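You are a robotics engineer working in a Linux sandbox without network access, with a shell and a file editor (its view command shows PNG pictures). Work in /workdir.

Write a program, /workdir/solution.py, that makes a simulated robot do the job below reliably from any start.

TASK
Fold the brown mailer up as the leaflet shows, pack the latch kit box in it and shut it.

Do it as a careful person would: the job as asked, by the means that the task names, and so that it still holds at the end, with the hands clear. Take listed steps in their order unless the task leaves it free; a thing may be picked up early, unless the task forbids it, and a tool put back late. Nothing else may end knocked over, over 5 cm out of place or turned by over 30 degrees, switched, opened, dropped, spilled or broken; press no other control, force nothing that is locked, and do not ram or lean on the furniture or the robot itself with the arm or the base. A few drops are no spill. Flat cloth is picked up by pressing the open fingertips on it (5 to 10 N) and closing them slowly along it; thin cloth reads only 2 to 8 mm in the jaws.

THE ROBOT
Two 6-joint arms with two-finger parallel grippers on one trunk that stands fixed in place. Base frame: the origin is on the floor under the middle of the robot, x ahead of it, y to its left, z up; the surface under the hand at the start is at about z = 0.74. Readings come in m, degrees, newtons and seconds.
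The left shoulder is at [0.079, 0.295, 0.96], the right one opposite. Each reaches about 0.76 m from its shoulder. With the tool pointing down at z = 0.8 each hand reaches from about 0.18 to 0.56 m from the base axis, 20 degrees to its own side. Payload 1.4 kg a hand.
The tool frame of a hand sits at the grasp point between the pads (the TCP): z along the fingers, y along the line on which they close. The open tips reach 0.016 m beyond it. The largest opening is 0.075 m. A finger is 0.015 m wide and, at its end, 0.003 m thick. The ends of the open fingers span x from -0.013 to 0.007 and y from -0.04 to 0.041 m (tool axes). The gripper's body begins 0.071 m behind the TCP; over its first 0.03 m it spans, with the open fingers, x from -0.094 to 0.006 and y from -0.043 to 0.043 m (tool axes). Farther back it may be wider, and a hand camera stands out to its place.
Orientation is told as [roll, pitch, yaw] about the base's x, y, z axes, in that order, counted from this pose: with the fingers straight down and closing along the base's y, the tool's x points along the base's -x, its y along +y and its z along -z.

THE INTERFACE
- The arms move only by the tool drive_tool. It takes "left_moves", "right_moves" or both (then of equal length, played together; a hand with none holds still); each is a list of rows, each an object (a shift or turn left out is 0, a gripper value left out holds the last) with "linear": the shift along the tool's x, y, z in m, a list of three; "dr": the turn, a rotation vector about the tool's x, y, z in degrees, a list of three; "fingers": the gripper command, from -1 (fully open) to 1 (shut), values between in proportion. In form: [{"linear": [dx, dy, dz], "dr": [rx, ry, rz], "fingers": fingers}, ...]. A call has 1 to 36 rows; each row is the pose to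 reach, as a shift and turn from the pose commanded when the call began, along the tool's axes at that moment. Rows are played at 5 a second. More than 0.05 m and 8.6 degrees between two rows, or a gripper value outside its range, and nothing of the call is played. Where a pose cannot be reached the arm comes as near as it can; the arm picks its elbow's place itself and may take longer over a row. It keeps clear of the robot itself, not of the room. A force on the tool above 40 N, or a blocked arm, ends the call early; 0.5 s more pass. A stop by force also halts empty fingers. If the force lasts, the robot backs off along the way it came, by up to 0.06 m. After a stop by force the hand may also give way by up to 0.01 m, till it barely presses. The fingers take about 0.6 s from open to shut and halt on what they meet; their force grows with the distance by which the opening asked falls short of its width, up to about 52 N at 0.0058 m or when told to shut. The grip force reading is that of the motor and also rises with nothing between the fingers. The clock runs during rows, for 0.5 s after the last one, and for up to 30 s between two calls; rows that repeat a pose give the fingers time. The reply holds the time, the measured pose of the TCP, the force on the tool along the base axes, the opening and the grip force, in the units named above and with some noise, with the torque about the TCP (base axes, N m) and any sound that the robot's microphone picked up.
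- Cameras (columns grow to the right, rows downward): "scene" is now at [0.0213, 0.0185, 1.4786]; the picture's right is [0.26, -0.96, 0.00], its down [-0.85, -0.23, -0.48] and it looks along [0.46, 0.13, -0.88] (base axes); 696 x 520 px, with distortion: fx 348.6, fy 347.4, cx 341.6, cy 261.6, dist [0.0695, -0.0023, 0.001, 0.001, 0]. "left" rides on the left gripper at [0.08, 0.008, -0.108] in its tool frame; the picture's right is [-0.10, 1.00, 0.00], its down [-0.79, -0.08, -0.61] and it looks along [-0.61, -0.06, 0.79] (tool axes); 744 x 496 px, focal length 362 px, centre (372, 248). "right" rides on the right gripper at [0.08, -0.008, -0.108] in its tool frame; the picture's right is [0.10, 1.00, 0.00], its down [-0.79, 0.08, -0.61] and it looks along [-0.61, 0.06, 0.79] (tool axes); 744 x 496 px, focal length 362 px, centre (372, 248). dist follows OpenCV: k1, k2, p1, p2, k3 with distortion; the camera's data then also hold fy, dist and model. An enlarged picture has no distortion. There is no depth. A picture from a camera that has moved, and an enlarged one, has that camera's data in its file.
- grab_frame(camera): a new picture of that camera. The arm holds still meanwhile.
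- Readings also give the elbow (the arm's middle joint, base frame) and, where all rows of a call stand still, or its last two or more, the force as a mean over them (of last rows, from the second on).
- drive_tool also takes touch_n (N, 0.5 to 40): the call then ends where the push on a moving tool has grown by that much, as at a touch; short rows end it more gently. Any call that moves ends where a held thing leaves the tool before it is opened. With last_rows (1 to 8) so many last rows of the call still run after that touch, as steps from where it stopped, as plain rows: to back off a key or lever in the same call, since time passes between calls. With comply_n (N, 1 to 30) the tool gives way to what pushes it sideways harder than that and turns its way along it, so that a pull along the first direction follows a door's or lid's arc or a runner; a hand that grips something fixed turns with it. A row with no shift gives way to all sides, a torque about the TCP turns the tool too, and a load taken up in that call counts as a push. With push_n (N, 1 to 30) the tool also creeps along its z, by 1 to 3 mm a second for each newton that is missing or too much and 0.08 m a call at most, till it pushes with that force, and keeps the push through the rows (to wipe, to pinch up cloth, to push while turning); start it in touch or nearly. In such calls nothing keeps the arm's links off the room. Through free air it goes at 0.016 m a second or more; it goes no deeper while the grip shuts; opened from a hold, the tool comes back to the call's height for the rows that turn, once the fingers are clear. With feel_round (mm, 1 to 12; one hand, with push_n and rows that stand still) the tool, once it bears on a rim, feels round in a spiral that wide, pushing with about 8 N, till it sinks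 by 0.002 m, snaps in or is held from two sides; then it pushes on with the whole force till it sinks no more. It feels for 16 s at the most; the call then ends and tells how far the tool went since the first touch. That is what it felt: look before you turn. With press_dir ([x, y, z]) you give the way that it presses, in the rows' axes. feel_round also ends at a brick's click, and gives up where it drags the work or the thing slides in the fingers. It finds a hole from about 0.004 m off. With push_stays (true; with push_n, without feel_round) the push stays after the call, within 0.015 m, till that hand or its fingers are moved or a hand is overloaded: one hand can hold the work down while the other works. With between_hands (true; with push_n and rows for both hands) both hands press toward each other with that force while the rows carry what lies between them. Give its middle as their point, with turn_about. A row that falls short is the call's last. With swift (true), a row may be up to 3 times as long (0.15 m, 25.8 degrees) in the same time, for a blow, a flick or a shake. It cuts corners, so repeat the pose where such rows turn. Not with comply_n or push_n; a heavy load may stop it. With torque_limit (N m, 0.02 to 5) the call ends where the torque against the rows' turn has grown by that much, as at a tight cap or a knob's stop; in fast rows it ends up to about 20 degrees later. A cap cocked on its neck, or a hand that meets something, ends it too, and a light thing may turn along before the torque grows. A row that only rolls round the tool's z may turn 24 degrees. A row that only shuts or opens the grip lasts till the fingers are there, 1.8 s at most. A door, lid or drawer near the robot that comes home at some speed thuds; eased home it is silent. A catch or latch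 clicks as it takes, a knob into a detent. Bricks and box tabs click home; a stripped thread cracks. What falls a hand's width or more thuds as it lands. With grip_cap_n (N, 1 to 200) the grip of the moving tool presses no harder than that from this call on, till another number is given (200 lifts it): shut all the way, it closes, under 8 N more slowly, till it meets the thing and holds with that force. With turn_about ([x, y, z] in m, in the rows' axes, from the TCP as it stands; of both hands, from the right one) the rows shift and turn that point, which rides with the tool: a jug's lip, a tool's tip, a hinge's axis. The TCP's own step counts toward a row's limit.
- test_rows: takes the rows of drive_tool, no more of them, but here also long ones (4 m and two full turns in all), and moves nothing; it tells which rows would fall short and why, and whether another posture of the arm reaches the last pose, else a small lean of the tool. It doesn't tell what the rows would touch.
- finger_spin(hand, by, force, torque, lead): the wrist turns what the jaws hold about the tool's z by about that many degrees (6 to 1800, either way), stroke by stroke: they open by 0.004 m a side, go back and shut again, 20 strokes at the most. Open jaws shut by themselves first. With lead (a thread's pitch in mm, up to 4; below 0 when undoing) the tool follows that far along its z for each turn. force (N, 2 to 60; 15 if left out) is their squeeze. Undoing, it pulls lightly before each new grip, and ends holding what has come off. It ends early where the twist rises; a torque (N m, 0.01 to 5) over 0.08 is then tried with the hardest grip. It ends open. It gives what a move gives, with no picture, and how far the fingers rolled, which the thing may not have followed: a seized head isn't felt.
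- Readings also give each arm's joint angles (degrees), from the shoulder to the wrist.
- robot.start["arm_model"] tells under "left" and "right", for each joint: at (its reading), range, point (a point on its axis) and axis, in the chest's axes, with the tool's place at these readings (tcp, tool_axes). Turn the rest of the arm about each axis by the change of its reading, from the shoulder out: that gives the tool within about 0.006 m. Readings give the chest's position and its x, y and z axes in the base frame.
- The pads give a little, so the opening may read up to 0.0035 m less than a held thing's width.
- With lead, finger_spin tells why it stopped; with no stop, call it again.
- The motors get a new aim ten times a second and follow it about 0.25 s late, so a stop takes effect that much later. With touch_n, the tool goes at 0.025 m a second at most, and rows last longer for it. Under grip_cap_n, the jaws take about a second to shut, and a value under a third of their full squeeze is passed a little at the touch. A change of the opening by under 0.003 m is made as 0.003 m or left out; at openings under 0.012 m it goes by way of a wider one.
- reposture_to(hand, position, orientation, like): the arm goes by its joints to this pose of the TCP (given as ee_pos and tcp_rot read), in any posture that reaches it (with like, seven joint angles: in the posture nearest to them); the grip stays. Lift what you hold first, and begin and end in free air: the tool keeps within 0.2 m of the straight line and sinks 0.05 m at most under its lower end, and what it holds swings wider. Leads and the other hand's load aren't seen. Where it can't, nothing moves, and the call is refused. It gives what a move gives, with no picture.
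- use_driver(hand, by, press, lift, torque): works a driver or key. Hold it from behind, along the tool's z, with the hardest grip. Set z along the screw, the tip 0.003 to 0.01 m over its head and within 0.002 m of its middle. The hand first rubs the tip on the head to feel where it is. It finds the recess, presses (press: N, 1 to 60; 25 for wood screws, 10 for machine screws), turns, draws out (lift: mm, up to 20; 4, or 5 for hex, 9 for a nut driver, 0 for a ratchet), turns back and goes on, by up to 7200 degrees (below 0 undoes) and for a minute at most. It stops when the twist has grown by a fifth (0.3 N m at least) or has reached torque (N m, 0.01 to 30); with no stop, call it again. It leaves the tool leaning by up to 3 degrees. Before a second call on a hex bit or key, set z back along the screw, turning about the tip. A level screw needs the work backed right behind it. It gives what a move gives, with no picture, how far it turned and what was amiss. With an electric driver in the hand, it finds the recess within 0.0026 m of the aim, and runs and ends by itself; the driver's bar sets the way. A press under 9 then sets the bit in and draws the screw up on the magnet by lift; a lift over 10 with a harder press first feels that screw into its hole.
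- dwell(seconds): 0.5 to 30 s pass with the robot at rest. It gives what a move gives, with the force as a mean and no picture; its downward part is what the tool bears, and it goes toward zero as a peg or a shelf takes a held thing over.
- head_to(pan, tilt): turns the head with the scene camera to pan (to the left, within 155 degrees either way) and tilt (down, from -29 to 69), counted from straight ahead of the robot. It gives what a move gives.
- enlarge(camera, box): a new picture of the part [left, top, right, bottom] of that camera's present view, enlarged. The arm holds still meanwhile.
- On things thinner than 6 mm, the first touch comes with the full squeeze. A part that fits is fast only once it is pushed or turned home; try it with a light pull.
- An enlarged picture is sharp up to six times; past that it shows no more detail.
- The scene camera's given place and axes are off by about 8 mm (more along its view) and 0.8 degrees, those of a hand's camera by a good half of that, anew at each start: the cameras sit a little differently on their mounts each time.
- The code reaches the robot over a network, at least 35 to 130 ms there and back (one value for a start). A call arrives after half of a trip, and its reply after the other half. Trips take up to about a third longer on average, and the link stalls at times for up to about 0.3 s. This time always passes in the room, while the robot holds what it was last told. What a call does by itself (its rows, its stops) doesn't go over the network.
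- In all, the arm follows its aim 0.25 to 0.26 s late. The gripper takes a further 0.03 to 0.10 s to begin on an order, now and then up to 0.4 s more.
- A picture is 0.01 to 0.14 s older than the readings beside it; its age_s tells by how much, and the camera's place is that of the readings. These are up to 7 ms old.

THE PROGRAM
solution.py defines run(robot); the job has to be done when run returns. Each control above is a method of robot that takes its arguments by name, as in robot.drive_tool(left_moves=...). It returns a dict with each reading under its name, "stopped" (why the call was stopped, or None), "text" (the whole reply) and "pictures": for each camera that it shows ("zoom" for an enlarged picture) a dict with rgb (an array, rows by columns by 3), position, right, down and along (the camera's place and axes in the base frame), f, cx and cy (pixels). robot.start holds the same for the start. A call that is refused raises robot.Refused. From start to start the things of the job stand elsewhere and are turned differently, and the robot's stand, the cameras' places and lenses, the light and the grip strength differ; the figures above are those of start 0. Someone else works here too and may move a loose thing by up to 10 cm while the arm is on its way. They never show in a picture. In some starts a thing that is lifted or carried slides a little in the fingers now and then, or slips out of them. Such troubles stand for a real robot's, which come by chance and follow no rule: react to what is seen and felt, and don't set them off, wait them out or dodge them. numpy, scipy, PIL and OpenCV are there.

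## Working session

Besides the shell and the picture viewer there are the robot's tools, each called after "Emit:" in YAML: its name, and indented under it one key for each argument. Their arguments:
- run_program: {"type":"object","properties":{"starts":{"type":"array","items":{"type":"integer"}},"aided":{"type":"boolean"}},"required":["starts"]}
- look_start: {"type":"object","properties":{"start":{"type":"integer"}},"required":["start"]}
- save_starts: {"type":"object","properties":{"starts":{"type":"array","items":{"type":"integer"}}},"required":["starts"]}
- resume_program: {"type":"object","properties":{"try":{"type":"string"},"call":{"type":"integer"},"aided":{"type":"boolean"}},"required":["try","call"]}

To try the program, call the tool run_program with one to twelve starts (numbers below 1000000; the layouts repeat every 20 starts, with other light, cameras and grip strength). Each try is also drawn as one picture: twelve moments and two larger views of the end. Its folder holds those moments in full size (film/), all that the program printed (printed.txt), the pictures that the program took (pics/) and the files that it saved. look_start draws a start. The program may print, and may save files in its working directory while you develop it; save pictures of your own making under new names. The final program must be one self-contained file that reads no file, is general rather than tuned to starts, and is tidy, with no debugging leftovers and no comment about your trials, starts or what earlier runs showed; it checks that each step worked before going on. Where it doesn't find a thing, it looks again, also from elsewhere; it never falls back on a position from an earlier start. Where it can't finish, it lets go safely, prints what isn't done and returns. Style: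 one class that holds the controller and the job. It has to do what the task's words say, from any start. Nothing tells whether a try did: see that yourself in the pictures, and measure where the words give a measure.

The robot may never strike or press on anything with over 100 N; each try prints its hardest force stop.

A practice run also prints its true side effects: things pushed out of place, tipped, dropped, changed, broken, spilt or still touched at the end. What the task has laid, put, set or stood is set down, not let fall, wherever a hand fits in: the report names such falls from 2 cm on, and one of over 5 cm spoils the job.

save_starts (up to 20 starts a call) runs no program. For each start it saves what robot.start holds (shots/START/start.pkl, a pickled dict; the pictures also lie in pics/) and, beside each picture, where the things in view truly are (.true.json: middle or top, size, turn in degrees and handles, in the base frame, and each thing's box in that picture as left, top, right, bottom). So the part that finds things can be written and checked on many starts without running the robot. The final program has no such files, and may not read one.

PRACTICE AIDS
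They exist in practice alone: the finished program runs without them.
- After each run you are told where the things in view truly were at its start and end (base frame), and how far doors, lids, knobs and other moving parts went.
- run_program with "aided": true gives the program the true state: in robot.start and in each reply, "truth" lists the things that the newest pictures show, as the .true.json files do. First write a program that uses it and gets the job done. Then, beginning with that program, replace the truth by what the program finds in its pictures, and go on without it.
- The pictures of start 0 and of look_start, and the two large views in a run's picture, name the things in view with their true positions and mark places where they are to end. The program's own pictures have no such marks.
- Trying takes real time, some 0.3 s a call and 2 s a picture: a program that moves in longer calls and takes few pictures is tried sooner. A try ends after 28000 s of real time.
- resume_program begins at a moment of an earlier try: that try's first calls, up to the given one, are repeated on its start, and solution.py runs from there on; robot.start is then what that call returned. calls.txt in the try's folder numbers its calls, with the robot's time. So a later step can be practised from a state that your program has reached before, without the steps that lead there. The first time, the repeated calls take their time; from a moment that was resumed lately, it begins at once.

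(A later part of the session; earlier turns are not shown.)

```bash
cd /workdir; cat src/05_kit.py src/06_model.py
```

```text
def kit_corners(frame):
    return to_base(frame, [(u * KIT[0] / 2, v * KIT[1] / 2, w * KIT[2])
                           for u in (-1, 1) for v in (-1, 1) for w in (0, 1)])


def fit_kit(picture, near=(0.42, -0.15)):
    """The frame of the blue patch whose outline is that of the kit box, or None."""
    rgb = cv2.GaussianBlur(picture["rgb"].astype(np.float32), (0, 0), 0.8)
    tint = (rgb[..., 2] - rgb[..., 0]) / (rgb.sum(2) + 30)
    blue = (tint > np.percentile(tint, 70) + 0.08).astype(np.uint8)
    scale = picture["f"] / 750
    blue = cv2.morphologyEx(blue, cv2.MORPH_CLOSE, np.ones((int(16 * scale) | 1,) * 2, np.uint8))
    bearings = np.radians(np.arange(0, 360, 10))
    bearings = np.array([np.cos(bearings), np.sin(bearings)])
    best = (2.5 * scale, None)
    for outline in cv2.findContours(blue, cv2.RETR_EXTERNAL, cv2.CHAIN_APPROX_SIMPLE)[0]:
        if not 2000 < cv2.contourArea(cv2.convexHull(outline)) / scale ** 2 < 20000:
            continue
        extent = (outline[:, 0] @ bearings).max(0)
        for yaw in np.radians([0, 45, 90, 135]):
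            fit = least_squares(
                lambda x: (project(picture, kit_corners(x)) @ bearings).max(0) - extent - 0.5,
                [*near, yaw], x_scale=[0.01, 0.01, 0.2], max_nfev=25)
            best = min(best, (np.sqrt(np.mean(fit.fun ** 2)), fit.x), key=lambda b: b[0])
    return best[1]


def own_side(creases, hand):
    """The creases' angles under the names that they have on a hand's side."""
    return {name.removeprefix(hand + " "): angle for name, angle in creases.items()}


def build_model():
    """The panels, each with its side and the half-planes that bound it, and points along their
    edges, each with its panel's number and its outward normal."""
    panels, owners, points, normals = [], [], [], []
    for panel, outline in OUTLINES.items():
        outline, hands = np.array(outline, float), HANDS
        if panel in MIDDLE or panel is None:
            outline, hands = np.vstack([outline, outline[::-1] * [-1, 1]]), ["right"]
        sides = np.roll(outline, -1, 0) - outline
        lengths = np.linalg.norm(sides, axis=1)
        outward = sides[:, ::-1] * [1, -1] / lengths[:, None]
        for hand in hands:
            for corner, side, length, normal in zip(outline, sides, lengths, outward):
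                count = int(length / 5)
                points += [(*corner + side * (k + 0.5) / count, CARD / 2) for k in range(count)]
                normals += [(*normal, 0)] * count
                owners += [len(panels)] * count
            panels.append((hand, panel, outward, np.sum(outward * outline, 1)))
    return SimpleNamespace(panels=panels, owners=np.array(owners), points=np.array(points),
                           normals=np.array(normals))


MODEL = build_model()


def pose_model(creases):
    """Each panel's turn and shift, and the place of each edge point."""
    turns, shifts = [], []
    for hand, panel, _, _ in MODEL.panels:
        rotation, shift = folded(panel, own_side(creases, hand))
        turns.append(rotation * [[SIDE[hand]], [1], [1]])
        shifts.append(shift * [SIDE[hand], 1, 1])
    turns, shifts = np.array(turns), np.array(shifts)
    return turns, shifts, np.einsum("nij,nj->ni", turns[MODEL.owners], MODEL.points) + shifts[MODEL.owners]


def first_hit(turns, shifts, eye, points):
    """How far behind each point its line of sight first meets a panel, and which."""
    lengths = np.linalg.norm(points - eye, axis=1)
    depths = np.full((len(turns), len(points)), np.inf)
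    for k, (_, _, outward, bounds) in enumerate(MODEL.panels):
        origin, rays = (eye - shifts[k]) @ turns[k], (points - eye) @ turns[k]
        share = (CARD / 2 - origin[2]) / np.where(rays[:, 2] == 0, 1e-9, rays[:, 2])
        inside = np.all((origin[:2] + share[:, None] * rays[:, :2]) @ outward.T <= bounds, 1)
        depths[k, inside] = ((share - 1) * lengths)[inside]
    return depths.min(0), depths.argmin(0)


def visible_edges(view, frame, creases):
    """The model's edge points that a view should show: their numbers, their offsets to the card's
    surface, their pixels and outward normals, and whether they lie on the outline."""
    turns, shifts, points = pose_model(creases)
    eye, faces = to_frame(frame, view.picture["position"]), turns[MODEL.owners, :, 2]
    normals = np.einsum("nij,nj->ni", turns[MODEL.owners], MODEL.normals)
    across = cross(points - eye, cross(normals, faces))
    across /= np.copysign(np.linalg.norm(across, axis=1), np.sum(across * normals, 1))[:, None]
    offsets = faces * CARD / 2 * np.sign(np.sum(across * faces, 1))[:, None]
    depths, hits = first_hit(turns, shifts, eye, np.vstack([points - across, points + offsets + 2.5 * across]))
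    (inner, outer), (own, beyond) = depths.reshape(2, -1), hits.reshape(2, -1)
    outline = np.isinf(outer)
    behind = turns[beyond, :, 2]
    flush = (~outline & (np.abs(np.sum(behind * faces, 1)) > 0.9)
             & (np.abs(np.sum(behind * (points - shifts[beyond]), 1) - CARD / 2) < 2.5))
    offsets[~outline] = 0
    pixels = project(view.picture, to_base(frame, points + offsets))
    out = project(view.picture, to_base(frame, points + offsets + across)) - pixels
    seen = (((own == MODEL.owners) | (inner > -4)) & (outer > -6) & ~flush
            & (sample(view.clear, pixels[None])[0] > 0))
    return np.flatnonzero(seen), offsets[seen], pixels[seen], out[seen], outline[seen]


def edge_strength(view, pixels, out, outline, steps):
    """How much the picture looks like the expected edges, `steps` mm outward from them: the
    outline is a fall of warmth, any other edge a step or a dark line in brightness."""
    grid = pixels[:, None] + out[:, None] * steps[:, None]
    along = out[:, None, ::-1] * [1, -1]

    def read(image, at):
        return sum(sample(image, grid + at * out[:, None] + k * along) for k in (-2, 0, 2)) / 3

    fall = (read(view.warmth, -1) - read(view.warmth, 1)) / view.contrast
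    before, on, after = (read(view.light, at) for at in (-2.5, 0, 2.5))
    step = np.abs(read(view.light, -1) - read(view.light, 1))
    return np.where(outline[:, None], fall, np.maximum(np.minimum(before, after) - on, 0.7 * step) / 0.15)


def make_view(picture, capsules):
    """A picture made ready for fitting, with the arms' capsules (two ends, radius) masked."""
    clear = np.zeros(picture["rgb"].shape[:2], np.uint8)
    clear[6:-6, 6:-6] = 1
    for first, last, radius in capsules:
        for centre in np.linspace(first, last, 8):
            depth = (centre - picture["position"]) @ picture["along"]
            if depth > 0.1:
                cv2.circle(clear, np.clip(project(picture, centre), -9999, 9999).astype(int),
                           int(radius * picture["f"] / depth), 0, -1)
    image = warmth(picture["rgb"])
    low, high = np.percentile(image, (30, 90))
    light = cv2.GaussianBlur(picture["rgb"].astype(np.float32).mean(2), (0, 0), 0.7)
    return SimpleNamespace(picture=picture, clear=clear, warmth=image, light=np.log(light + 15),
                           contrast=max(0.3 * (high - low), 5))


def support(view, frame, creases):
    """For each edge point in view, how well the picture bears it out, from 0 to 1."""
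    _, _, pixels, out, outline = visible_edges(view, frame, creases)
    if len(pixels) == 0:
        return np.zeros(1)
    strength = edge_strength(view, pixels, out, outline, np.array([-1.5, 0, 1.5]))
    return np.clip((strength * [0.8, 1, 0.8]).max(1), 0, 1)


def score(view, frame, creases):
    return float(np.sum(support(view, frame, creases) - 0.45))


def refine(view, frame, creases, reaches, spread=5.0):
    """Fit the frame and the creases' angles to the nearest edges within `reaches` mm."""
    names = list(creases)
    start = np.array([*frame, *creases.values()], float)
    scale, x = np.array([0.05, 0.05, 0.3] + [spread] * len(names)), np.zeros(len(start))

    def state(y):
        values = start + y * scale
        return values[:3], dict(zip(names, values[3:]))

    for reach in reaches:
        index, offsets, pixels, out, outline = visible_edges(view, *state(x))
        if len(index) < 40:
            break
        steps = np.arange(-reach, reach + 0.1, 0.5)
        strength = edge_strength(view, pixels, out, outline, steps)
        best = (strength * (1 - 0.5 * (steps / reach) ** 2)).argmax(1)
        found = np.clip(strength[np.arange(len(best)), best], 0, 1)
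        weights = (found > 0.4) * found * np.where(outline, 1, 0.3)
        targets, normals = pixels + out * steps[best, None], out / np.sum(out * out, 1)[:, None]

        def misses(y):
            now, angles = state(y)
            at = project(view.picture, to_base(now, pose_model(angles)[2][index] + offsets))
            return np.sum((at - targets) * normals, 1)

        miss = misses(x)
        slope = np.column_stack([misses(x + 0.01 * e) - miss for e in np.eye(len(x))]) / 0.01
        step = np.zeros(len(x))
        for width in np.array([1, 0.5, 0.3, 0.2, 0.2]) * max(reach, 3):
            trust = 0.2 * weights / (1 + ((miss + slope @ step) / width) ** 2) / max(reach / 3, 1) ** 2
            step = -np.linalg.solve(slope.T * trust @ slope + np.eye(len(x)), slope.T * trust @ miss + x)
        x = x + step
    return state(x)


def fit_mailer(view, frame, guesses, loose):
    """The frame and the creases that fit a view best, from several guesses of the creases. Those
    named in `loose` may have any angle."""
    fits = []
    for creases in guesses:
        place, creases = refine(view, frame, creases, (14, 9, 5))
        for name in loose:
            options = [creases] + [{**creases, name: angle} for angle in range(-12, 125, 4)]
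            marks = [score(view, place, option) for option in options]
            creases = options[np.argmax(marks) if max(marks) > marks[0] + 2 else 0]
        fits.append(refine(view, place, creases, (5, 3, 3)))
    return max(fits, key=lambda fit: score(view, *fit))


def search_mailer(picture, near, creases):
    """The mailer's frame anywhere on the table, roughly, by its outline as seen near a place."""
    cell, half = 0.005, 64
    x, y = np.meshgrid(np.arange(-0.2, 1.05, cell), np.arange(-0.7, 0.9, cell))
    rgb = cv2.GaussianBlur(picture["rgb"].astype(np.float32), (0, 0), 1.0)
    tint = np.clip((rgb[..., 0] - rgb[..., 2]) / (rgb.sum(2) + 60), -0.05, 0.2)
    plan = sample(tint, project(picture, np.stack([x, y, np.full_like(x, TABLE)], -1)))
    points, eye, best = pose_model(creases)[2], picture["position"], (-1.0, None)
    for yaw in np.radians(np.arange(-180, 180, 4)):
        rays = to_base((*near[:2], yaw), points) - eye
        shadow = ((eye + rays * (TABLE - eye[2]) / rays[:, 2:])[:, :2] - near[:2]) / cell + half
        shape = np.zeros((2 * half + 1, 2 * half + 1), np.uint8)
        for k in range(len(MODEL.panels)):
            corners = np.round(shadow[MODEL.owners == k] * 16).astype(np.int32)
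            cv2.fillPoly(shape, [cv2.convexHull(corners)], 1, shift=4)
        ring = cv2.dilate(shape, np.ones((7, 7), np.uint8)) - shape
        rim = shape - cv2.erode(shape, np.ones((7, 7), np.uint8))
        kernel = 0.5 * rim / rim.sum() + 0.5 * shape / shape.sum() - ring / ring.sum()
        match = cv2.matchTemplate(plan, kernel.astype(np.float32), cv2.TM_CCORR)
        row, column = np.unravel_index(match.argmax(), match.shape)
        if match[row, column] > best[0]:
            at = (row + half, column + half)
            best = (float(match[row, column]), np.array([x[at], y[at], yaw]))
    return best[1]
```

```bash
cd /workdir; cat src/20_control.py src/30_prepare.py
```

```text
class MailerJob:
    """The controller of the two arms, and the job."""

    def __init__(self, robot):
        self.robot = robot
        self.reply = robot.start
        self.arms = {hand: read_arm(robot.start, hand) for hand in HANDS}
        self.scene = robot.start["pictures"]["scene"]
        self.scene_error = np.zeros(6)
        self.frame = None
        self.clicks = 0

    # ---- Moving ----

    def joints(self, hand):
        rough = np.radians(self.reply[hand + "_joint angles"])[JOINTS]
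        return solve_joints(self.arms[hand], *read_pose(self.reply, hand), rough, as_read=True)[0]

    def where(self, hand):
        """Where the fingertips are, in the mailer's frame as that hand counts it."""
        arm = self.arms[hand]
        tip = true_pose(arm, self.joints(hand), arm.way)[0]
        return to_frame(self.frame, tip) * [SIDE[hand], 1, 1]

    def in_base(self, hand, target):
        """A goal in the base frame. For the left hand, goals are mirrored: u runs to the left."""
        place, axes, opening, force = target
        mirror = np.array([SIDE[hand], 1, 1])
        basis = turn([0, 0, self.frame[2]]) * mirror
        return (to_base(self.frame, place * mirror), basis @ axes * [1, SIDE[hand], 1],
                opening / 1000, np.r_[basis @ force[:3], SIDE[hand] * basis @ force[3:]])

    def play(self, plans, **options):
        """Play rows of (joint aims, opening, force). Each joint is led by its lag and by what
        the force bends it. Tells whether all rows were played."""
        count = max(len(plan) for plan in plans.values())
        size = int(np.ceil(count / np.ceil(count / 36)))
        for first in range(0, count, size):
            moves = {}
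            for hand, plan in plans.items():
                arm, rows = self.arms[hand], []
                origin, axes = arm.command
                for k in range(first, min(first + size, count)):
                    q, arm.opening, arm.force = plan[min(k, len(plan) - 1)]
                    arm.way = np.clip(arm.way + (q - arm.aim) / 0.002, -1, 1)
                    arm.aim = q
                    lead = LAG * arm.way + arm.trim
                    if arm.force.any():
                        lead = lead + arm.force @ error_terms(arm, q, 0.0)[2] / STIFFNESS
                    arm.command = chain(arm, q + lead)[:2]
                    rows.append({"linear": (axes.T @ (arm.command[0] - origin)).tolist(),
                                 "dr": np.degrees(turn_vector(axes.T @ arm.command[1])).tolist(),
                                 "fingers": float(np.clip(1 - arm.opening / 0.0375, -1, 1))})
                moves[hand + "_moves"] = rows
            self.reply = self.robot.drive_tool(**moves, **options)
            self.clicks += str(self.reply.get("heard")).count("click")
            if self.reply["stopped"] or "out of reach" in self.reply["text"]:
                for hand in HANDS if self.reply["stopped"] else plans:
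                    arm = self.arms[hand]
                    arm.aim, arm.command = self.joints(hand), read_pose(self.reply, hand)
                    arm.way, arm.trim, arm.force = np.zeros(6), np.zeros(6), np.zeros(6)
                return False
        return True

    def move(self, speed=80.0, **goals):
        """Move hands in straight lines through goals (place, axes, opening) of the mailer's
        frame, at `speed` mm a second. Two hands reach their goals in step."""
        options = {key: goals.pop(key) for key in list(goals) if key not in HANDS}
        plans = {hand: [] for hand in goals}
        state = {hand: (*true_pose(self.arms[hand], self.arms[hand].aim, 0.0)[:2],
                        self.arms[hand].opening, self.arms[hand].force) for hand in goals}
        for k in range(max(len(way) for way in goals.values())):
            ends, count = {}, 1
            for hand, way in goals.items():
                ends[hand] = self.in_base(hand, way[min(k, len(way) - 1)])
                gap = np.linalg.norm(ends[hand][0] - state[hand][0]) * 1000
                angle = np.linalg.norm(turn_vector(ends[hand][1] @ state[hand][1].T))
                count = max(count, gap / (speed * ROW_TIME), np.degrees(angle) / 6,
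                            abs(ends[hand][2] - state[hand][2]) / 0.02,
                            np.linalg.norm(ends[hand][3] - state[hand][3]) / 2)
            count = int(np.ceil(count - 0.01))
            for hand, plan in plans.items():
                arm, (p0, r0, o0, f0), (p1, r1, o1, f1) = self.arms[hand], state[hand], ends[hand]
                spin = turn_vector(r1 @ r0.T)
                for share in np.arange(1, count + 1) / count:
                    q, miss = solve_joints(arm, p0 + share * (p1 - p0), turn(share * spin) @ r0,
                                           plan[-1][0] if plan else arm.aim, arm.way * 0)
                    if miss > 0.02:
                        raise Unfinished(f"the {hand} arm does not reach its place")
                    plan.append((q, o0 + share * (o1 - o0), f0 + share * (f1 - f0)))
            state = ends
        return self.play(plans, **options)

    def grip(self, hand, opening, cap=200):
        """Set a hand's jaws (mm), squeezing with `cap` N at most, and tell where they halt."""
        arm = self.arms[hand]
        self.play({hand: [(arm.aim, opening / 1000, arm.force)]}, grip_cap_n=cap)
        return self.reply[hand + "_opening"] * 1000

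    def swing(self, **goals):
        """Move arms by their joints to (joint aims, opening in mm)."""
        count = 1
        for hand, (q, _) in goals.items():
            arm = self.arms[hand]
            poses = [chain(arm, arm.aim + (q - arm.aim) * k / 10)[:2] for k in range(11)]
            for (p0, r0), (p1, r1) in zip(poses, poses[1:]):
                count = max(count, 10 * np.linalg.norm(p1 - p0) / 0.036,
                            10 * np.degrees(np.linalg.norm(turn_vector(r1 @ r0.T))) / 6.5)
        count = int(np.ceil(count))
        return self.play({hand: [(self.arms[hand].aim + (q - self.arms[hand].aim) * k / count,
                                  opening / 1000, np.zeros(6)) for k in range(1, count + 1)]
                          for hand, (q, opening) in goals.items()})

    def reach(self, **goals):
        """Swing hands through free air to one goal each."""
        postures = {}
        for hand, target in goals.items():
            arm = self.arms[hand]
            q, miss = solve_joints(arm, *self.in_base(hand, target)[:2], arm.at)
            if miss > 0.02:
                raise Unfinished(f"the {hand} arm does not reach its place")
            postures[hand] = (q, target[2])
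        return self.swing(**postures)

    def park(self, *hands, opening=0.0):
        """Take hands to their own sides, out of the scene camera's view of the work."""
        goals = {}
        for hand in hands:
            arm = self.arms[hand]
            tip = np.array([0.24, -0.44 * SIDE[hand], 0.95])
            goals[hand] = (solve_joints(arm, tip, TOOL_DOWN, arm.at)[0], opening)
        self.swing(**goals)

    # ---- Looking ----

    def look(self, points, margin=12):
        """An enlarged, corrected picture of the scene round some points of the base frame."""
        pixels = project(moved(self.scene, self.scene_error), points)
        low, high = pixels.min(0) - margin, pixels.max(0) + margin
        size = np.array([4, 3]) * max(29, *((high - low) / [4, 3]))
        size = np.minimum(size, [692, 519])
        corner = np.clip((low + high - size) / 2, 0, [696, 520] - size)
        box = [int(v) for v in (*corner, *(corner + size))]
        picture = self.robot.enlarge(camera="scene", box=box)["pictures"]["zoom"]
        return moved(picture, self.scene_error)

    def capsules(self):
        """Rough shapes round both arms: two ends and a radius each."""
        shapes = []
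        for hand, arm in self.arms.items():
            q = self.joints(hand)
            tip, tool, _ = true_pose(arm, q, 0.0)
            points, axes = chain(arm, q)[2:]
            half = self.reply[hand + "_opening"] * 500
            in_tool = [((-52, 0, -105), (-52, 0, -190), 58), ((73, 0, -130), (-20, 0, -130), 17),
                       ((-51, -25, -100), (-51, 25, -100), 58), ((73, 0, -130), (73, 0, -130), 30)]
            for y in half + 3, -half - 3:
                in_tool += [((-6, y, -3), (-16, y, -60), 12), ((-18, y, -35), (-45, y, -70), 28)]
            shapes += [(tip + tool @ a / 1000, tip + tool @ b / 1000, r / 1000) for a, b, r in in_tool]
            shapes += [(points[2], points[3], 0.06), (points[3], points[4], 0.05),
                       (points[4] - 0.07 * axes[4], points[4] + 0.07 * axes[4], 0.045)]
        return shapes

    def find_blank(self):
        """Find the flat blank, and correct the scene camera by its known shape."""
        for pan, tilt in (None, None), (10, 60), (35, 55), (-20, 55):
            if pan is not None:
                self.reply = self.robot.head_to(pan=pan, tilt=tilt)
            self.scene = self.robot.grab_frame(camera="scene")["pictures"]["scene"]
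            self.scene_error = np.zeros(6)
            frame, _ = search_blank(self.scene)
            picture = self.look(to_base(frame, lifted(BLANK, 0)))
            fit = fit_blank(picture, frame, [0.008] * 3 + [0.012] * 3 + [0.05, 0.05, 0.2],
                            (24, 16, 8, 4, 3))
            if fit and fit.share > 0.7 and fit.count > 200:
                self.frame, self.scene_error = fit.frame, fit.camera
                return
        raise Unfinished("the flat mailer was not found")

    def view_postures(self, hand):
        """Varied postures in which a hand's camera sees the blank."""
        arm, postures = self.arms[hand], []
        centre = to_base(self.frame, (25 * SIDE[hand], 35, 0))
        outward = unit((centre - arm.points[0]) * [1, 1, 0])
        for roll, lean, side in ((-75, 20, 0), (-40, 35, -25), (0, 10, 0), (0, 40, 0),
                                 (40, 30, 25), (75, 20, 0), (100, 35, -15)):
            for extra in range(0, 45, 5):
                along = (turn(outward * np.radians(side * SIDE[hand]))
                         @ (outward * np.tan(np.radians(lean + extra)) - [0, 0, 1]))
                tool = tool_axes(along, -outward) @ turn([0, 0, np.radians(roll * SIDE[hand])])
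                sight = tool @ unit([-0.38, 0, 0.92])
                tip = centre - 0.31 * sight - tool @ ([0.08, 0, -0.108] - TIP)
                q, miss = solve_joints(arm, tip, tool, arm.at)
                if miss < 0.001 and tip[2] > TABLE + 0.07 and tip[0] > 0.2:
                    postures.append(q)
                    break
        return postures

    def calibrate(self, hand):
        """Learn an arm's errors from its camera's views of the flat blank."""
        arm, views = self.arms[hand], []
        for q in self.view_postures(hand):
            self.swing(**{hand: (q, 75.0)})
            self.reply = self.robot.dwell(seconds=0.5)
            picture = self.robot.grab_frame(camera=hand)["pictures"][hand]
            fit = fit_blank(picture, self.frame, [0.03] * 3 + [0.1] * 3 + [1e-6] * 3,
                            (40, 30, 20, 12, 6, 3, 3), gripper_mask(hand))
            views.append((picture, fit, self.joints(hand), arm.way.copy()))
        tcp, tool = chain(arm, views[0][2])[:2]
        seen = find_fingertips([view[0] for view in views], tool)
        views = [view for view in views if view[1] and view[1].share > 0.75]
        if seen is None or len(views) < 4:
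            return False
        seen, equations = tool.T @ (seen - tcp), []
        for picture, fit, q, way in views:
            tip, tool, _, known, columns = error_terms(arm, q, way)
            lever = tip + tool @ (seen - TIP) - picture["position"]
            found = picture["position"] + fit.camera[:3] + turn(fit.camera[3:]) @ lever
            carry = np.eye(6)
            carry[:3, 3:] = -cross(np.eye(3), lever)
            doubt = (0.25 * carry @ np.linalg.inv(fit.information) @ carry.T
                     + np.diag([0.0004] * 3 + [0.0015] * 3) ** 2)
            equations.append((np.hstack([columns, np.vstack([np.zeros((3, 3)), tool])]),
                              np.r_[found - tip, fit.camera[3:]] - known, np.linalg.inv(doubt)))
        trust = np.ones(len(equations))
        for _ in range(5):
            normal, right = np.diag(ERROR_SPREAD ** -2.0), ERROR_MEAN / ERROR_SPREAD ** 2
            for share, (a, b, weight) in zip(trust, equations):
                normal, right = normal + share * a.T @ weight @ a, right + share * a.T @ weight @ b
            error = np.linalg.solve(normal, right)
            trust = [1 / (1 + (a @ error - b) @ weight @ (a @ error - b) / 20)
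                     for a, b, weight in equations]
        misses = [np.linalg.norm((a @ error - b)[:3]) for a, b, _ in equations]
        self.note("calibration", hand, np.round(np.array(misses) * 1000, 1), np.round(seen * 1000, 1))
        arm.error = error
        return np.median(misses) < 0.002

    # ---- Making room ----

    def find_kit(self):
        """The kit box's frame, from a wide picture and a close one."""
        area = [(x, y, TABLE) for x in (0.2, 0.75) for y in (-0.5, 0.4)]
        frame = fit_kit(self.look(np.array(area)))
        if frame is not None:
            frame = fit_kit(self.look(kit_corners(frame), 25), frame[:2])
        if frame is not None:
            frame[2] = (frame[2] + 4.1) % np.pi - 4.1
        return frame

    def over_kit(self, frame, height, opening):
        """The right hand's goal above a kit box at `frame`, its jaws across the short side."""
        place = to_frame(self.frame, to_base(frame, (0, 0, height)))
        axes = leaning(0, 0, np.degrees(frame[2] - self.frame[2]))
        return goal(place + axes[:, 0] * 7, axes, opening)

    def clear_kit(self):
        kit, spot = self.find_kit(), np.array([0.55, -0.23, -2.1])
        self.reach(right=self.over_kit(kit, 100, 75))
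        self.move(right=[self.over_kit(kit, 8, 75)])
        self.move(right=[self.over_kit(kit, 8, 0)], grip_cap_n=30)
        self.move(right=[self.over_kit(kit, 40, 0), self.over_kit(spot, 40, 0),
                         self.over_kit(spot, 14, 0)])
        self.move(20, right=[self.over_kit(spot, 8, 0)])
        self.move(right=[self.over_kit(spot, 8, 75), self.over_kit(spot, 100, 75)], grip_cap_n=200)

    def drag(self, target):
        """Slide the flat blank toward a frame under two fingertips, which slip a little."""
        start, self.frame = self.frame, target
        axes = leaning(180, 25, 0)

        def spot(hand, share, w, press=0.0, pull=0.0):
            ends = [to_frame(target, to_base(start + k * (target - start), (135 * SIDE[hand], 20, w)))
                    * [SIDE[hand], 1, 1] for k in (share, share + 0.1)]
            return goal(ends[0], axes, 0, pull * unit(ends[1] - ends[0]) - [0, 0, press])

        self.move(150, **{hand: [spot(hand, 0, 12)] for hand in HANDS})
        self.move(30, **{hand: [spot(hand, 0, 3), spot(hand, 0, 3, 6)] for hand in HANDS})
        self.move(60, **{hand: [spot(hand, k, 3, 6, 2.5) for k in (0.1, 0.4, 0.8, 1.15)]
                         + [spot(hand, 1.15, 3), spot(hand, 1.15, 60)] for hand in HANDS})

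    def square_up(self):
        target = np.array([0.36, 0.03, -np.pi / 2])
        self.reach(**{hand: goal((135, 20, 90), leaning(180, 25, 0)) for hand in HANDS})
        for _ in range(6):
            off = self.frame - target
            self.note("off", off * [1000, 1000, 57.3])
            if abs(off[0]) < 0.006 and abs(off[1]) < 0.015 and abs(off[2]) < 0.045:
                break
            self.drag(target)
            picture = self.look(to_base(target, lifted(BLANK, 0)), 30)
            fit = fit_blank(picture, search_blank(picture)[0], [1e-6] * 6 + [0.05, 0.05, 0.2],
                            (24, 16, 8, 4, 3))
            self.frame = fit.frame
```

```bash
cd /workdir; cat src/40_fold.py src/50_shut.py src/90_dev.py src/91_fine.py
```

```text
    # ---- Folding ----

    def hold(self, hand, u, v, force, opening):
        """Pin the card to the table with two fingertips, so that it cannot turn either."""
        axes = leaning(180, 45, 0)
        self.move(150, **{hand: [goal((u + 30, v, 100), axes, opening), goal((u, v, 12), axes, opening)]})
        self.move(30, **{hand: [goal((u, v, 3.5), axes, opening),
                                goal((u, v, 3.5), axes, opening, (0, 0, -force))]})
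        self.held = (u, v, opening)

    def release(self, hand):
        axes, (u, v, opening) = leaning(180, 45, 0), self.held
        self.move(40, **{hand: [goal((u, v, 3.5), axes, opening), goal((u, v, 15), axes, opening)]})
        self.move(150, **{hand: [goal((u + 30, v, 100), axes, opening)]})

    def prise(self, hand, panel, edge, camera, lean, times, behind=9.0):
        """Crease a flat panel with one hand, so that it keeps a gap: one fingertip pins the card
        behind the crease, the other pad squeezes the panel's edge and is swung up."""
        _, crease, direction = HINGES[panel]
        hinge = np.array([*direction, 0.0])
        outward = cross(np.array([0, 0, 1.0]), hinge)
        span = min((np.array([*edge, 0]) - [*crease, 0]) @ outward + behind, 70.5)
        pin = np.array([*edge, CARD]) - span * outward

        def at(angle, press, gap, rise=0.0, share=1.0):
            end = on_panel(panel, (*edge, 0), **{panel: angle}) + max(gap, 0) * outward
            axes = tool_axes(cross(end - pin, hinge), hinge * camera) @ turn([0, -np.radians(lean), 0])
            middle = (pin + end) / 2
            twist = cross(pin - middle, np.array([0, 0, -press / 1000])) * share
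            return goal(middle - axes[:, 2] + [0, 0, rise], axes, span + gap, (0, 0, -press),
                        twist + 0.1 * min(angle / 13, 1) * hinge)

        self.reach(**{hand: at(0, 0, 4.5, 80)})
        for _ in range(times):
            self.move(150, **{hand: [at(0, 0, 4.5, 40), at(0, 0, 4.5, 8)]})
            self.move(20, **{hand: [at(0, 0, 4.5), at(0, 20, 4.5, share=0.3)]})
            self.note(f"grip {self.grip(hand, span - 12, 12):.1f} of {span}")
            self.move(**{hand: [at(0, 22, -12, share=0.6)]})
            self.move(**{hand: [at(angle, 22, -12) for angle in range(6, 37, 6)]})
            self.note(f"prise {self.reply[hand + '_opening'] * 1000:.1f}")
            place, axes = at(36, 0, 4.5)[:2]
            self.grip(hand, span + 4.5)
            self.move(60, **{hand: [at(36, 6, 4.5), goal(place, axes, 75),
                                    goal(place + [0, 0, 40], axes, 75)]})

    def sweep(self, hand, path, angles, limit=2.0):
        """Push a panel round its crease. `path` gives the hand's goal and the panel's axes at
        an angle; the push is adapted to how far the soft wrist stays behind."""
        extra = np.zeros(3)
        for first, last in zip(angles, angles[1:]):
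            goals = []
            for angle in np.linspace(first, last, 3)[1:]:
                target, axes = path(angle)
                goals.append(goal(*target[:3], target[3][:3] + axes @ extra))
            self.move(50, **{hand: goals})
            extra = np.clip(extra + 0.1 * axes.T @ (target[0] - self.where(hand)),
                            np.negative(limit), limit)
            if last == angles[-1] or getattr(self, "verbose", 0): self.note(f"{last} {axes.T @ (target[0] - self.where(hand))}")

    def raise_front(self, hand, other):
        axes = turn([np.radians(12), 0, 0]) @ leaning(180, 15, 0)

        def at(angle, push=1.0):
            slope = np.radians(max(78, angle))
            face = folded("front", {"front": angle})[0]
            place = (on_panel("front", (65, -121.8, 0), front=angle)
                     + 12 * np.array([0, np.cos(slope), -np.sin(slope)]))
            force = push * face @ [0, np.interp(angle, (20, 70), (3.5, 0)),
                                   np.interp(angle, (132, 146), (3.5, 8))]
            return pad(place, axes, 40, force, facing=-1), face

        self.prise(hand, "front", (55, -121.8), -1, 0, 2)
        self.locate()
        start = at(20)[0][0]
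        self.move(150, **{hand: [goal(start + [0, -8, 50], axes, 40)]})
        self.reach(**{other: goal((70, 36, 100), leaning(180, 45, 0))})
        self.hold(other, 40, 34, 17, 36)
        self.move(**{hand: [goal(start + [0, -8, 0], axes, 40)]})
        self.move(20, **{hand: [goal(start, axes, 40, (0, 3, 0))]})
        self.note("in")
        self.sweep(hand, at, [20, 30, 45, 60, 75, 90, 110, 130, 140, 147])
        self.reply = self.robot.dwell(seconds=15)
        self.note("!over")
        self.move(60, **{hand: [at(b, max(b - 85, 0) / 55)[0] for b in range(130, 69, -10)]})
        self.move(**{hand: [goal(at(70)[0][0] + [0, -5, 60], axes, 40)]})
        self.release(other)
        self.note("!front")

    def raise_back(self, hand, other):
        """Tip the mailer by its front wall to get a finger under the lid's wing, and lift by
        that. Then fold the back wall over by the lid, the other hand holding clear of it."""
        def under(u, w, tilt):
            return poke(np.array([u, 198, w]), np.zeros(3), leaning(172, tilt, -95))

        def at(angle, push=1.0, u=66):
            angles = {"back": angle, "lid": 6 * push}
            face = folded("lid", angles)[0]
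            axes = leaning(172, np.interp(angle, (10, 20, 75, 120), (74, 78, 78, 66)), -95)
            place = on_panel("lid", (u, 192, 0), **angles)
            return poke(place, face[:, 2], axes, push * face @ [0.3, -0.4, 1.8]), face

        self.clamp(other)
        self.locate()
        self.reach(**{hand: under(175, 70, 60)})
        self.move(**{hand: [under(160, 8, 60)], other: [self.clamped(10)]})
        self.note("!tipped")
        self.move(50, **{hand: [under(120, 10, 63), under(90, 17, 68), under(76, 22, 72)]})
        self.note("!in")
        self.unclamp(other)
        self.hold(other, 25, 0, 15, 40)
        self.locate()
        self.sweep(hand, lambda angle: at(angle, u=76), [5, 20, 30, 45, 60, 75], (0, 0, 2))
        self.move(60, **{hand: [at(b, max(b - 35, 0) / 40, 76)[0] for b in range(66, 20, -9)]})
        self.release(other)
        self.hold(other, 165, 0, 20, 70)
        self.locate()
        self.move(60, **{hand: [at(b, max(b - 35, 0) / 40)[0] for b in range(21, 76, 9)]})
        self.sweep(hand, at, [75, 90, 105, 120, 132, 142], (0, 0, 2))
        self.reply = self.robot.dwell(seconds=15)
        self.note("!over")
        self.move(80, **{hand: [at(b, max(b - 80, 0) / 60)[0] for b in range(130, 69, -10)]})
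        place, axes = at(70, 0)[0][:2]
        self.move(**{hand: [goal(place + [100, 5, 10], axes)]})
        self.release(other)
        self.note("!back")

    def by_lid(self, tip=0.0, press=0.0, back=88.5, opening=0.0, high=False):
        """The goal of the hand that holds the lid upright, tipping the mailer toward its side."""
        rotation, pivot = turn([0, np.radians(tip), 0]), np.array([93.0, 0, 0])
        place = on_panel("back", (*((55, 225) if high else (62, 175)), CARD / 2), back=back)
        axes = turn([np.radians(back - 90), 0, 0]) @ leaning(180, 58, 0)
        return goal(pivot + rotation @ (place - pivot), rotation @ axes, opening, (0, 0, -press))

    def take_lid(self, hand, back, high=False):
        place, axes = self.by_lid(back=back, high=high)[:2]
        self.reach(**{hand: goal(place - 100 * axes[:, 2], axes, 70)})
        self.move(**{hand: [goal(place, axes, 70), goal(place, axes, 10)]})
        self.grip(hand, 0, 4)
        self.note("pinched")
        self.move(50, **{hand: [self.by_lid(back=(back + 88.5) / 2, high=high), self.by_lid(high=high)]})
        self.note(f"lid {self.grip(hand, 0):.1f}")
        if self.reply[hand + "_opening"] < 0.001:
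            raise Unfinished("the lid was missed")
        self.move(**{hand: [self.by_lid(0, 8, high=high)]})

    def leave_lid(self, hand, high=False):
        self.move(50, **{hand: [self.by_lid(high=high)]})
        self.grip(hand, 70)
        place, axes = self.by_lid(high=high)[:2]
        self.move(150, **{hand: [goal(place - 100 * axes[:, 2], axes, 70)]})

    def fold_ear(self, hand, wall, stand, give=0.0):
        ear = wall + "_ear"
        v, first, last = {"back": (77, (190, 58, -80), (135, 55, -120)),
                          "front": (-77, (175, 62, -90), (160, 55, -110))}[wall]

        def at(angle, push=1.0):
            angles = {wall: stand + give * push * np.cos(np.radians(angle)), ear: angle}
            face = folded(ear, angles)[0]
            axes = leaning(*(np.array(first) + np.subtract(last, first) * max(angle, 0) / 142))
            place = on_panel(ear, (130, v, 0), **angles)
            return poke(place, face[:, 2], axes, 1.5 * push * face[:, 2]), face

        place, axes = at(-24, 0)[0][:2]
        self.move(150, **{hand: [goal(place + [60, 0, 50], axes), goal(place + [25, 0, 5], axes)]})
        self.move(**{hand: [goal(place, axes)]})
        self.sweep(hand, at, [-24, 15, 45, 75, 100, 120, 135, 144], 1.5)
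        self.reply = self.robot.dwell(seconds=15)
        self.note("!" + ear)
        self.move(80, **{hand: [at(b, max(b - 80, 0) / 60)[0] for b in range(130, 59, -10)]})
        place, axes = at(60, 0)[0][:2]
        self.move(150, **{hand: [goal(place + [45, 0, 30], axes)]})

    def clamped(self, tip=0.0, press=0.0):
        """The goal of the hand that holds the front wall, tipping the mailer toward its side."""
        rotation, pivot = turn([0, np.radians(tip), 0]), np.array([93.0, 0, 0])
        return goal(pivot + rotation @ ([40, -59, 38] - pivot), rotation @ leaning(180, 45, 0), 0,
                    (0, 0, -press))

    def clamp(self, hand):
        """Hold the mailer by its front wall, which stands upright in the jaws."""
        axes = leaning(180, 45, 0)
        self.reach(**{hand: goal((90, -64, 110), axes, 50)})
        self.move(**{hand: [goal((45, -64, 75), axes, 50), goal((40, -64, 38), axes, 50)]})
        self.move(**{hand: [goal((40, -62, 38), axes, 25), goal((40, -59, 38), axes, 0)]})
        self.move(**{hand: [goal((40, -59, 38), axes, 0)] * 2 + [goal((40, -59, 38), axes, 0, (0, 0, -8))]})

    def unclamp(self, hand):
        axes = leaning(180, 45, 0)
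        self.move(**{hand: [self.clamped()]})
        self.grip(hand, 30)
        self.move(**{hand: [goal((45, -60, 75), axes, 30), goal((80, -60, 110), axes, 30)]})

    def right_front(self, hand):
        """Nudge the front wall upright."""
        def at(angle, push=0.0):
            face = folded("front", {"front": angle})[0]
            return poke(on_panel("front", (55, -111, 0), front=angle), face[:, 2],
                        leaning(165, 35, 0), push * face[:, 2])

        place, axes = at(62)[:2]
        self.reach(**{hand: goal(place + [30, 0, 50], axes)})
        self.move(**{hand: [at(62)]})
        self.move(30, **{hand: [at(77, 0.3), at(92, 0.8), at(92, 0.8)]})
        self.note("righted")
        self.move(60, **{hand: [at(75), goal(place + [30, 0, 50], axes)]})

    def roll(self, hand, other, back):
        # The slope of the inner wall; the creases outer and top; the fingertip's distance from the
        # inner crease; the hand's bearing, tilt and camera; its opening; the push.
        course = np.array([
            (16, 10, 3, 46, 165, 62, -95, 0, 0.5), (55, 42, 7, 46, 165, 60, -95, 0, 1.1),
            (100, 86, 8, 46, 140, 45, -90, 0, 1.3), (120, 91, 17, 46, 130, 41, -90, 30, 2.2),
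            (150, 90, 46, 46, 120, 38, -90, 62, 2.2), (180, 90, 78, 46, 112, 36, -90, 66, 2.4),
            (220, 90, 88, 48, 100, 34, -90, 50, 2.4), (245, 90, 90, 51, 88, 33, -90, 33, 1.5),
            (270, 90, 90, 52, 90, 33, -90, 10, 0.0)])

        def at(slope):
            outer, top, far, *lean, opening, push = (np.interp(slope, course[:, 0], column)
                                                     for column in course.T[1:])
            angles = {"outer": outer, "top": top, "inner": slope - outer - top}
            face = folded("inner", angles)[0]
            return pad(on_panel("inner", (163.1 + far, -5, -2 * (slope < 200)), **angles), leaning(*lean),
                       opening, push * face[:, 2], facing=-1), face

        axes = at(16)[0][1]
        self.reach(**{hand: goal((260, -5, 70), axes)})
        self.move(**{hand: [goal((245, -5, 9), axes)], other: [self.by_lid(7, back=back)]})
        self.move(50, **{hand: [goal((210, -5, 9), axes), goal((207, -5, 25), axes)]})
        self.move(50, **{hand: [at(22)[0], at(26)[0]],
                         other: [self.by_lid(back=back), self.by_lid(0, 8, back)]})
        self.note("!under")
        self.sweep(hand, at, [26, 55, 85, 110, 120, 135], 1.0)
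        self.move(**{other: [self.by_lid(0, 8)]})
        self.sweep(hand, at, [135, 150, 165, 180, 200, 220, 245], 1.0)
        place, axes = at(270)[0][:2]
        self.move(**{hand: [at(270)[0]]})
        self.note(f"closed {self.reply[hand + '_opening']}")

    def latch(self, hand):
        """Pinch a rolled wall lightly, and press its tabs home with the palm."""
        axes = leaning(90, 45, -90)

        def at(w, opening, press=0.0):
            return goal((88.5, 25, w), axes, opening, (0, 0, -press), (0.04 * press, 0, 0))

        self.clicks = 0
        self.move(30, **{hand: [goal((88.5, -5, 14), leaning(90, 33, -90), 14), at(18, 14), at(16, 9)]})
        self.grip(hand, 0, 3)
        self.move(20, **{hand: [at(10, 0, 4), at(8, 0, 20), at(8, 0, 20)]})
        self.note(f"pressed {self.clicks}")
        self.move(20, **{hand: [at(12, 0)]})
        self.grip(hand, 25)
        self.move(**{hand: [goal(at(12, 0)[0] - 100 * axes[:, 2], axes, 25)]})
        self.note("!rolled")

    # ---- Packing and shutting ----

    def pack(self):
        kit = self.find_kit()
        self.reach(right=self.over_kit(kit, 100, 75))
        self.move(right=[self.over_kit(kit, 8, 75)])
        self.note(f"kit {self.grip('right', 0, 30)}")
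        axes = leaning(90, 11, 0)
        self.move(right=[self.over_kit(kit, 25, 0)] + [goal(place, axes) for place in (
            (260, -10, 30), (170, -15, 92), (7, -12, 92), (7, -3, 70), (7, 3, 24))])
        self.note("!inside")
        self.move(20, right=[goal((7, 3, 14), axes)])
        self.note(f"down {self.grip('right', 58)}")
        self.move(right=[goal((7, 0, 60), axes, 58), goal((7, -5, 95), axes, 58), goal((190, -20, 110), axes, 58)])
        self.note("!packed")

    def fold_wing(self, hand, peak):
        first, last = (190, 58, -80), (135, 55, -120)

        def at(angle, push=1.0):
            angles = {"back": 89, "wing": angle}
            face = folded("wing", angles)[0]
            axes = leaning(*(np.array(first) + np.subtract(last, first) * max(angle, 0) / 142))
            return poke(on_panel("wing", (124, 192, 0), **angles), face[:, 2], axes,
                        2.5 * push * face[:, 2]), face

        place, axes = at(-24, 0)[0][:2]
        self.reach(**{hand: goal(place + [60, 0, 10], axes)})
        self.move(**{hand: [goal(place, axes)]})
        self.sweep(hand, at, [-24, 15, 45, 75, 100, 120, 135, peak], 1.5)
        self.reply = self.robot.dwell(seconds=15)
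        self.note("!wing")
        self.move(80, **{hand: [at(b, max(b - 80, 0) / 60)[0] for b in range(130, 59, -10)]})
        place, axes = at(60, 0)[0][:2]
        self.move(150, **{hand: [goal(place + [60, 0, 30], axes)]})

    def crease_tuck(self, hand, peak):
        """Pinch the tuck flap and roll it forward."""
        def at(angle, press=0.0, opening=0.0):
            place, crease = on_panel("tuck", (52, 272, CARD / 2), back=89.5, tuck=angle), [52, 60, 179]
            bend = press / 4 * min(angle / 13, 1)
            force = np.array([0, bend, -press])
            return goal(place, turn([np.radians(angle), 0, 0]) @ leaning(180, 58, 0), opening, force,
                        cross((crease - place) / 1000, force) + [0.16 * bend, 0, 0])

        self.move(50, **{hand: [self.by_lid(high=True)]})
        self.grip(hand, 16)
        self.move(**{hand: [at(0, 0, 16)]})
        self.grip(hand, 0)
        self.move(**{hand: [at(angle, 4) for angle in np.linspace(0, peak, 7)]})
        self.reply = self.robot.dwell(seconds=15)
        self.note("!tuck")
        self.move(**{hand: [at(angle, (angle - 45) / 10) for angle in (75, 60, 45)]})
        self.grip(hand, 20)
        place, axes = at(45)[:2]
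        self.move(**{hand: [goal(place - 70 * axes[:, 2], axes, 20)]})
        self.note("!creased")

    def tuck_in(self, hand):
        # The tuck flap's slope; the lid's crease; the front fingertip's distance from the flap's
        # crease; the hand's roll; the rear fingertip's distance from the lid; the push along v and w.
        course = np.array([
            (25, 0, 48, -5, 40, 0, 0), (50, 3, 48, -7, 35, -0.3, -0.5), (72, 11, 48, -10, 25, -0.3, -1.8),
            (98, 14, 48, -12, 15, 0.4, -3.2), (126, 14, 46, -12, 0, 0.8, -4), (144, 29, 42, -12, 2, -1.2, -5),
            (160, 45, 38, -2, 2, -0.8, -5.5), (175, 60, 36, 12, 2, 0, -5), (185, 73, 30, 20, 2, 0.3, -5)])

        def at(slope):
            lid, far, roll, gap, *push = (np.interp(slope, course[:, 0], c) for c in course.T[1:])
            place = on_panel("tuck", (15, 236.5 + far, 0), back=90.5, lid=lid, tuck=slope - lid)
            axes = turn([np.radians(roll), 0, 0]) @ leaning(180, 45, 0)
            face, origin = folded("lid", {"back": 90.5, "lid": lid})
            opening = (place - origin) @ face[:, 2] / (axes[:, 1] @ face[:, 2]) + gap
            return pad(place, axes, min(opening, 74), (0, *push), facing=-1), np.eye(3)

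        place, axes, opening = at(25)[0][:3]
        self.move(**{hand: [goal(place + [60, 0, 40], axes, opening), at(25)[0]]})
        self.sweep(hand, at, [25, 50, 72, 98, 112, 126, 144, 160, 175, 185], 1.0)
        self.note("!tucked")

    def press_lid(self, hand):
        def at(lid, far, roll, opening, push):
            face = folded("lid", {"back": 90.5, "lid": lid})[0]
            return pad(on_panel("lid", (15, 121.9 + far, 0), back=90.5, lid=lid),
                       turn([np.radians(roll), 0, 0]) @ leaning(180, 45, 0), opening, push * face[:, 2])

        self.move(30, **{hand: [at(74, 62, 15, 70, 4)]})
        self.note("opened")
        self.move(30, **{hand: [at(80, 80, 5, 60, 4)]})
        self.note("a")
        self.move(30, **{hand: [at(90, 98, 0, 45, 5), at(91, 98, 0, 45, 9)]})
        self.note("b")
        self.reply = self.robot.dwell(seconds=15)
        self.note("!pressed")
        self.move(30, **{hand: [at(90, 98, 0, 45, 0), at(75, 98, 0, 45, 0)]})
        self.move(**{hand: [goal((80, -40, 140), leaning(180, 45, 0), 45)]})
    def note(self, *a):
        print(*a)

import pickle, os, time, glob
from PIL import Image
np.set_printoptions(precision=1, suppress=True, linewidth=200)
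SHORT={'front wall':'F','back wall':'B','lid':'lid','tuck flap':'tuck','left front ear':'eLF','right front ear':'eRF','left back ear':'eLB','right back ear':'eRB','left outer wall':'oL','right outer wall':'oR','left wall top':'tL','right wall top':'tR','left inner wall':'iL','right inner wall':'iR','left lid wing':'wL','right lid wing':'wR'}
class Halt(Exception): pass
class Counting:
    def __init__(s, robot, n=0): s.r, s.n, s.start, s.Refused, s.truth = robot, n, robot.start, robot.Refused, {}
    def __getattr__(s, k):
        f = getattr(s.r, k)
        def g(**kw):
            s.n += 1
            r = f(**kw)
            for t in r.get('truth', []) or []: s.truth[t['name']] = t
            if r.get('stopped'): print('   STOPPED call', s.n, r['stopped'][:90], [l for l in r['text'].split('\n') if 'stop' in l and 'stopped in' not in l]); s.stops = s.__dict__.get('stops', 0) + 1
            for key in r:
                if any(w in key for w in ('sound', 'short', 'heard', 'micro', 'clear', 'reach')): print('   call', s.n, key, ':', str(r[key])[:200])
            return r
        return g
class Dev(MailerJob):
    def save(self, name):
        pickle.dump((self.robot.n, {k: v for k, v in self.__dict__.items() if k not in ('robot','shots')}), open(f'cp_{name}.pkl', 'wb'))
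        print('CHECKPOINT', name, 'call', self.robot.n, 't', self.reply['clock'])
    def load(self, path):
        self.robot.n, d = pickle.load(open('/workdir/runs/' + path, 'rb')); self.__dict__.update({'clicks':0,**d})
        for a in self.arms.values(): a.force = np.r_[a.__dict__.get('force', []), np.zeros(6)][:6]
    def note(self, tag, *a):
        if self.robot.__dict__.get('stops') and not self.__dict__.get('lenient'): self.snap('stop ' + tag); raise Halt
        if a: print(tag, *a)
        elif tag[0] == '!': self.snap(tag[1:])
        else: self.ang(tag)
    def true_frame(self):
        a = self.angles(); P = []; Q = []
        for n, t in self.robot.truth.items():
            k = SHORT.get(n[13:])
            if k is None: continue
            s = 'L' if 'L' in k else 'R'; A = dict(front=a.get('F'), back=a.get('B'), lid=a.get('lid'), tuck=a.get('tuck'), front_ear=a.get(f'e{s}F'), back_ear=a.get(f'e{s}B'), outer=a.get('o' + s), top=a.get('t' + s), inner=a.get('i' + s), wing=a.get('w' + s))
            p, c = {'F': ('front', (0, -90.5)), 'B': ('back', (0, 90.5)), 'lid': ('lid', (0, 179)), 'tuck': ('tuck', (0, 265)), 'eF': ('front_ear', (116.5, -89)), 'eB': ('back_ear', (116.5, 89)), 'o': ('outer', (125, 0)), 't': ('top', (160.1, 0)), 'i': ('inner', (194.1, 0)), 'w': ('wing', (105.5, 177.5))}[k.replace('L', '').replace('R', '')]
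            x = p
            while x and A[x] is not None: x = HINGES[x][0]
            if x or p in ('lid', 'tuck', 'wing'): continue
            P.append(on_panel(p, (*c, 1.4), **{k: v or 0 for k, v in A.items()}) * [-1 if s == 'L' else 1, 1, 1]); Q.append(t['centre'])
        P.append((0, 0, 1.4)); Q.append(self.robot.truth['brown mailer']['centre'])
        return least_squares(lambda x: (to_base(x, P) - Q)[:, :2].ravel() * 1000, self.frame).x + [-.0018, .0062, -.0044]
    def locate(self):
        self.robot.truth = {}; self.look(to_base(self.frame, [(u, v, w) for u in (-230, 230) for v in (-125, 200) for w in (0, 120)]), 0)
        self.frame = self.true_frame()
        print('  located', self.frame*[1000,1000,57.3])
    def changed(self, h):
        L = self.__dict__.setdefault('_last', {}); p = np.r_[self.where(h), self.reply[h + '_ft_force']]
        if h in L and np.abs(L[h] - p).max() < 3: return False
        L[h] = p; return True
    def angles(self):
        return {SHORT.get(n[13:], n[13:]): t['now'] for n, t in self.robot.truth.items() if 'now' in t}
    def snap(self, tag, box=None, cam=None):
        self.robot.truth = {}
        if cam: pic = self.robot.grab_frame(camera=cam)['pictures'][cam]
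        else:
            box = box or ((-230, 230), (-125, 200), (0, 120))
            pic = self.look(to_base(self.frame, [(u, v, w) for u in box[0] for v in box[1] for w in box[2]]), 0)
        self.__dict__.setdefault('shots', []).append((tag, pic, self.frame.copy(), dict(self.robot.truth), {h: (self.joints(h), self.arms[h].opening) for h in HANDS}))
        pickle.dump(self.shots, open('shots.pkl', 'wb'))
        self.ang(tag, True)
        return pic
    def ang(self, tag, full=False):
        old = self.__dict__.setdefault('_old', {})
        m = self.robot.truth.get('brown mailer'); a = self.angles(); f = m and self.true_frame()
        print(f'[{tag}]', ' '.join(f'{k}={a[k]:.{int(abs(a[k])<10)}f}' for k in sorted(a) if (abs(a[k]) > 1.5 if full else abs(a[k] - old.get(k, 0)) > 1) and not old.update({k: a[k]})), '|', m and '%.0f %.0f y%.1f' % (*to_frame(self.frame, [*f[:2], 0])[:2], np.degrees(f[2] - self.frame[2])) + (' UP%.0f t%.0f' % ((m['centre'][2] - .7415) * 1000, m['tilt']) if m['tilt'] > .9 else ''),
              '|', *['%s:%.0f %.0f %.0f F(%.0f %.0f %.0f)' % (h[0], *self.where(h), *(np.array(self.reply[h + "_ft_force"]) @ turn([0,0,self.frame[2]])*[SIDE[h],1,1])) for h in HANDS if self.where(h)[2] < 190 and self.changed(h)])
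def run(robot):
    if 'scene' in robot.start.get('pictures', {}) and 'arm_model' in robot.start: job = Dev(Counting(robot))
    else: job = Dev.__new__(Dev); job.robot = Counting(robot)
    try: experiment(job)
    except Halt: pass
    except Unfinished as e: print('UNFINISHED', e); job.lenient=True; job.snap('unfinished')
G=goal; O=leaning
def fine(j,tag,h='right'):
    a=j.angles(); s=h[0].upper()
    print(tag,'o%.1f t%.1f i%.1f sum%.1f'%(a['o'+s],a['t'+s],a['i'+s],a['o'+s]+a['t'+s]+a['i'+s]),'op%.1f'%(j.reply[h+'_opening']*1000),'g',j.reply[h+'_grasp_force'],j.where(h),np.array(j.reply[h+"_ft_force"])@turn([0,0,j.frame[2]])*[SIDE[h],1,1],'tilt',j.robot.truth['brown mailer']['tilt'],'clk',j.clicks)
```

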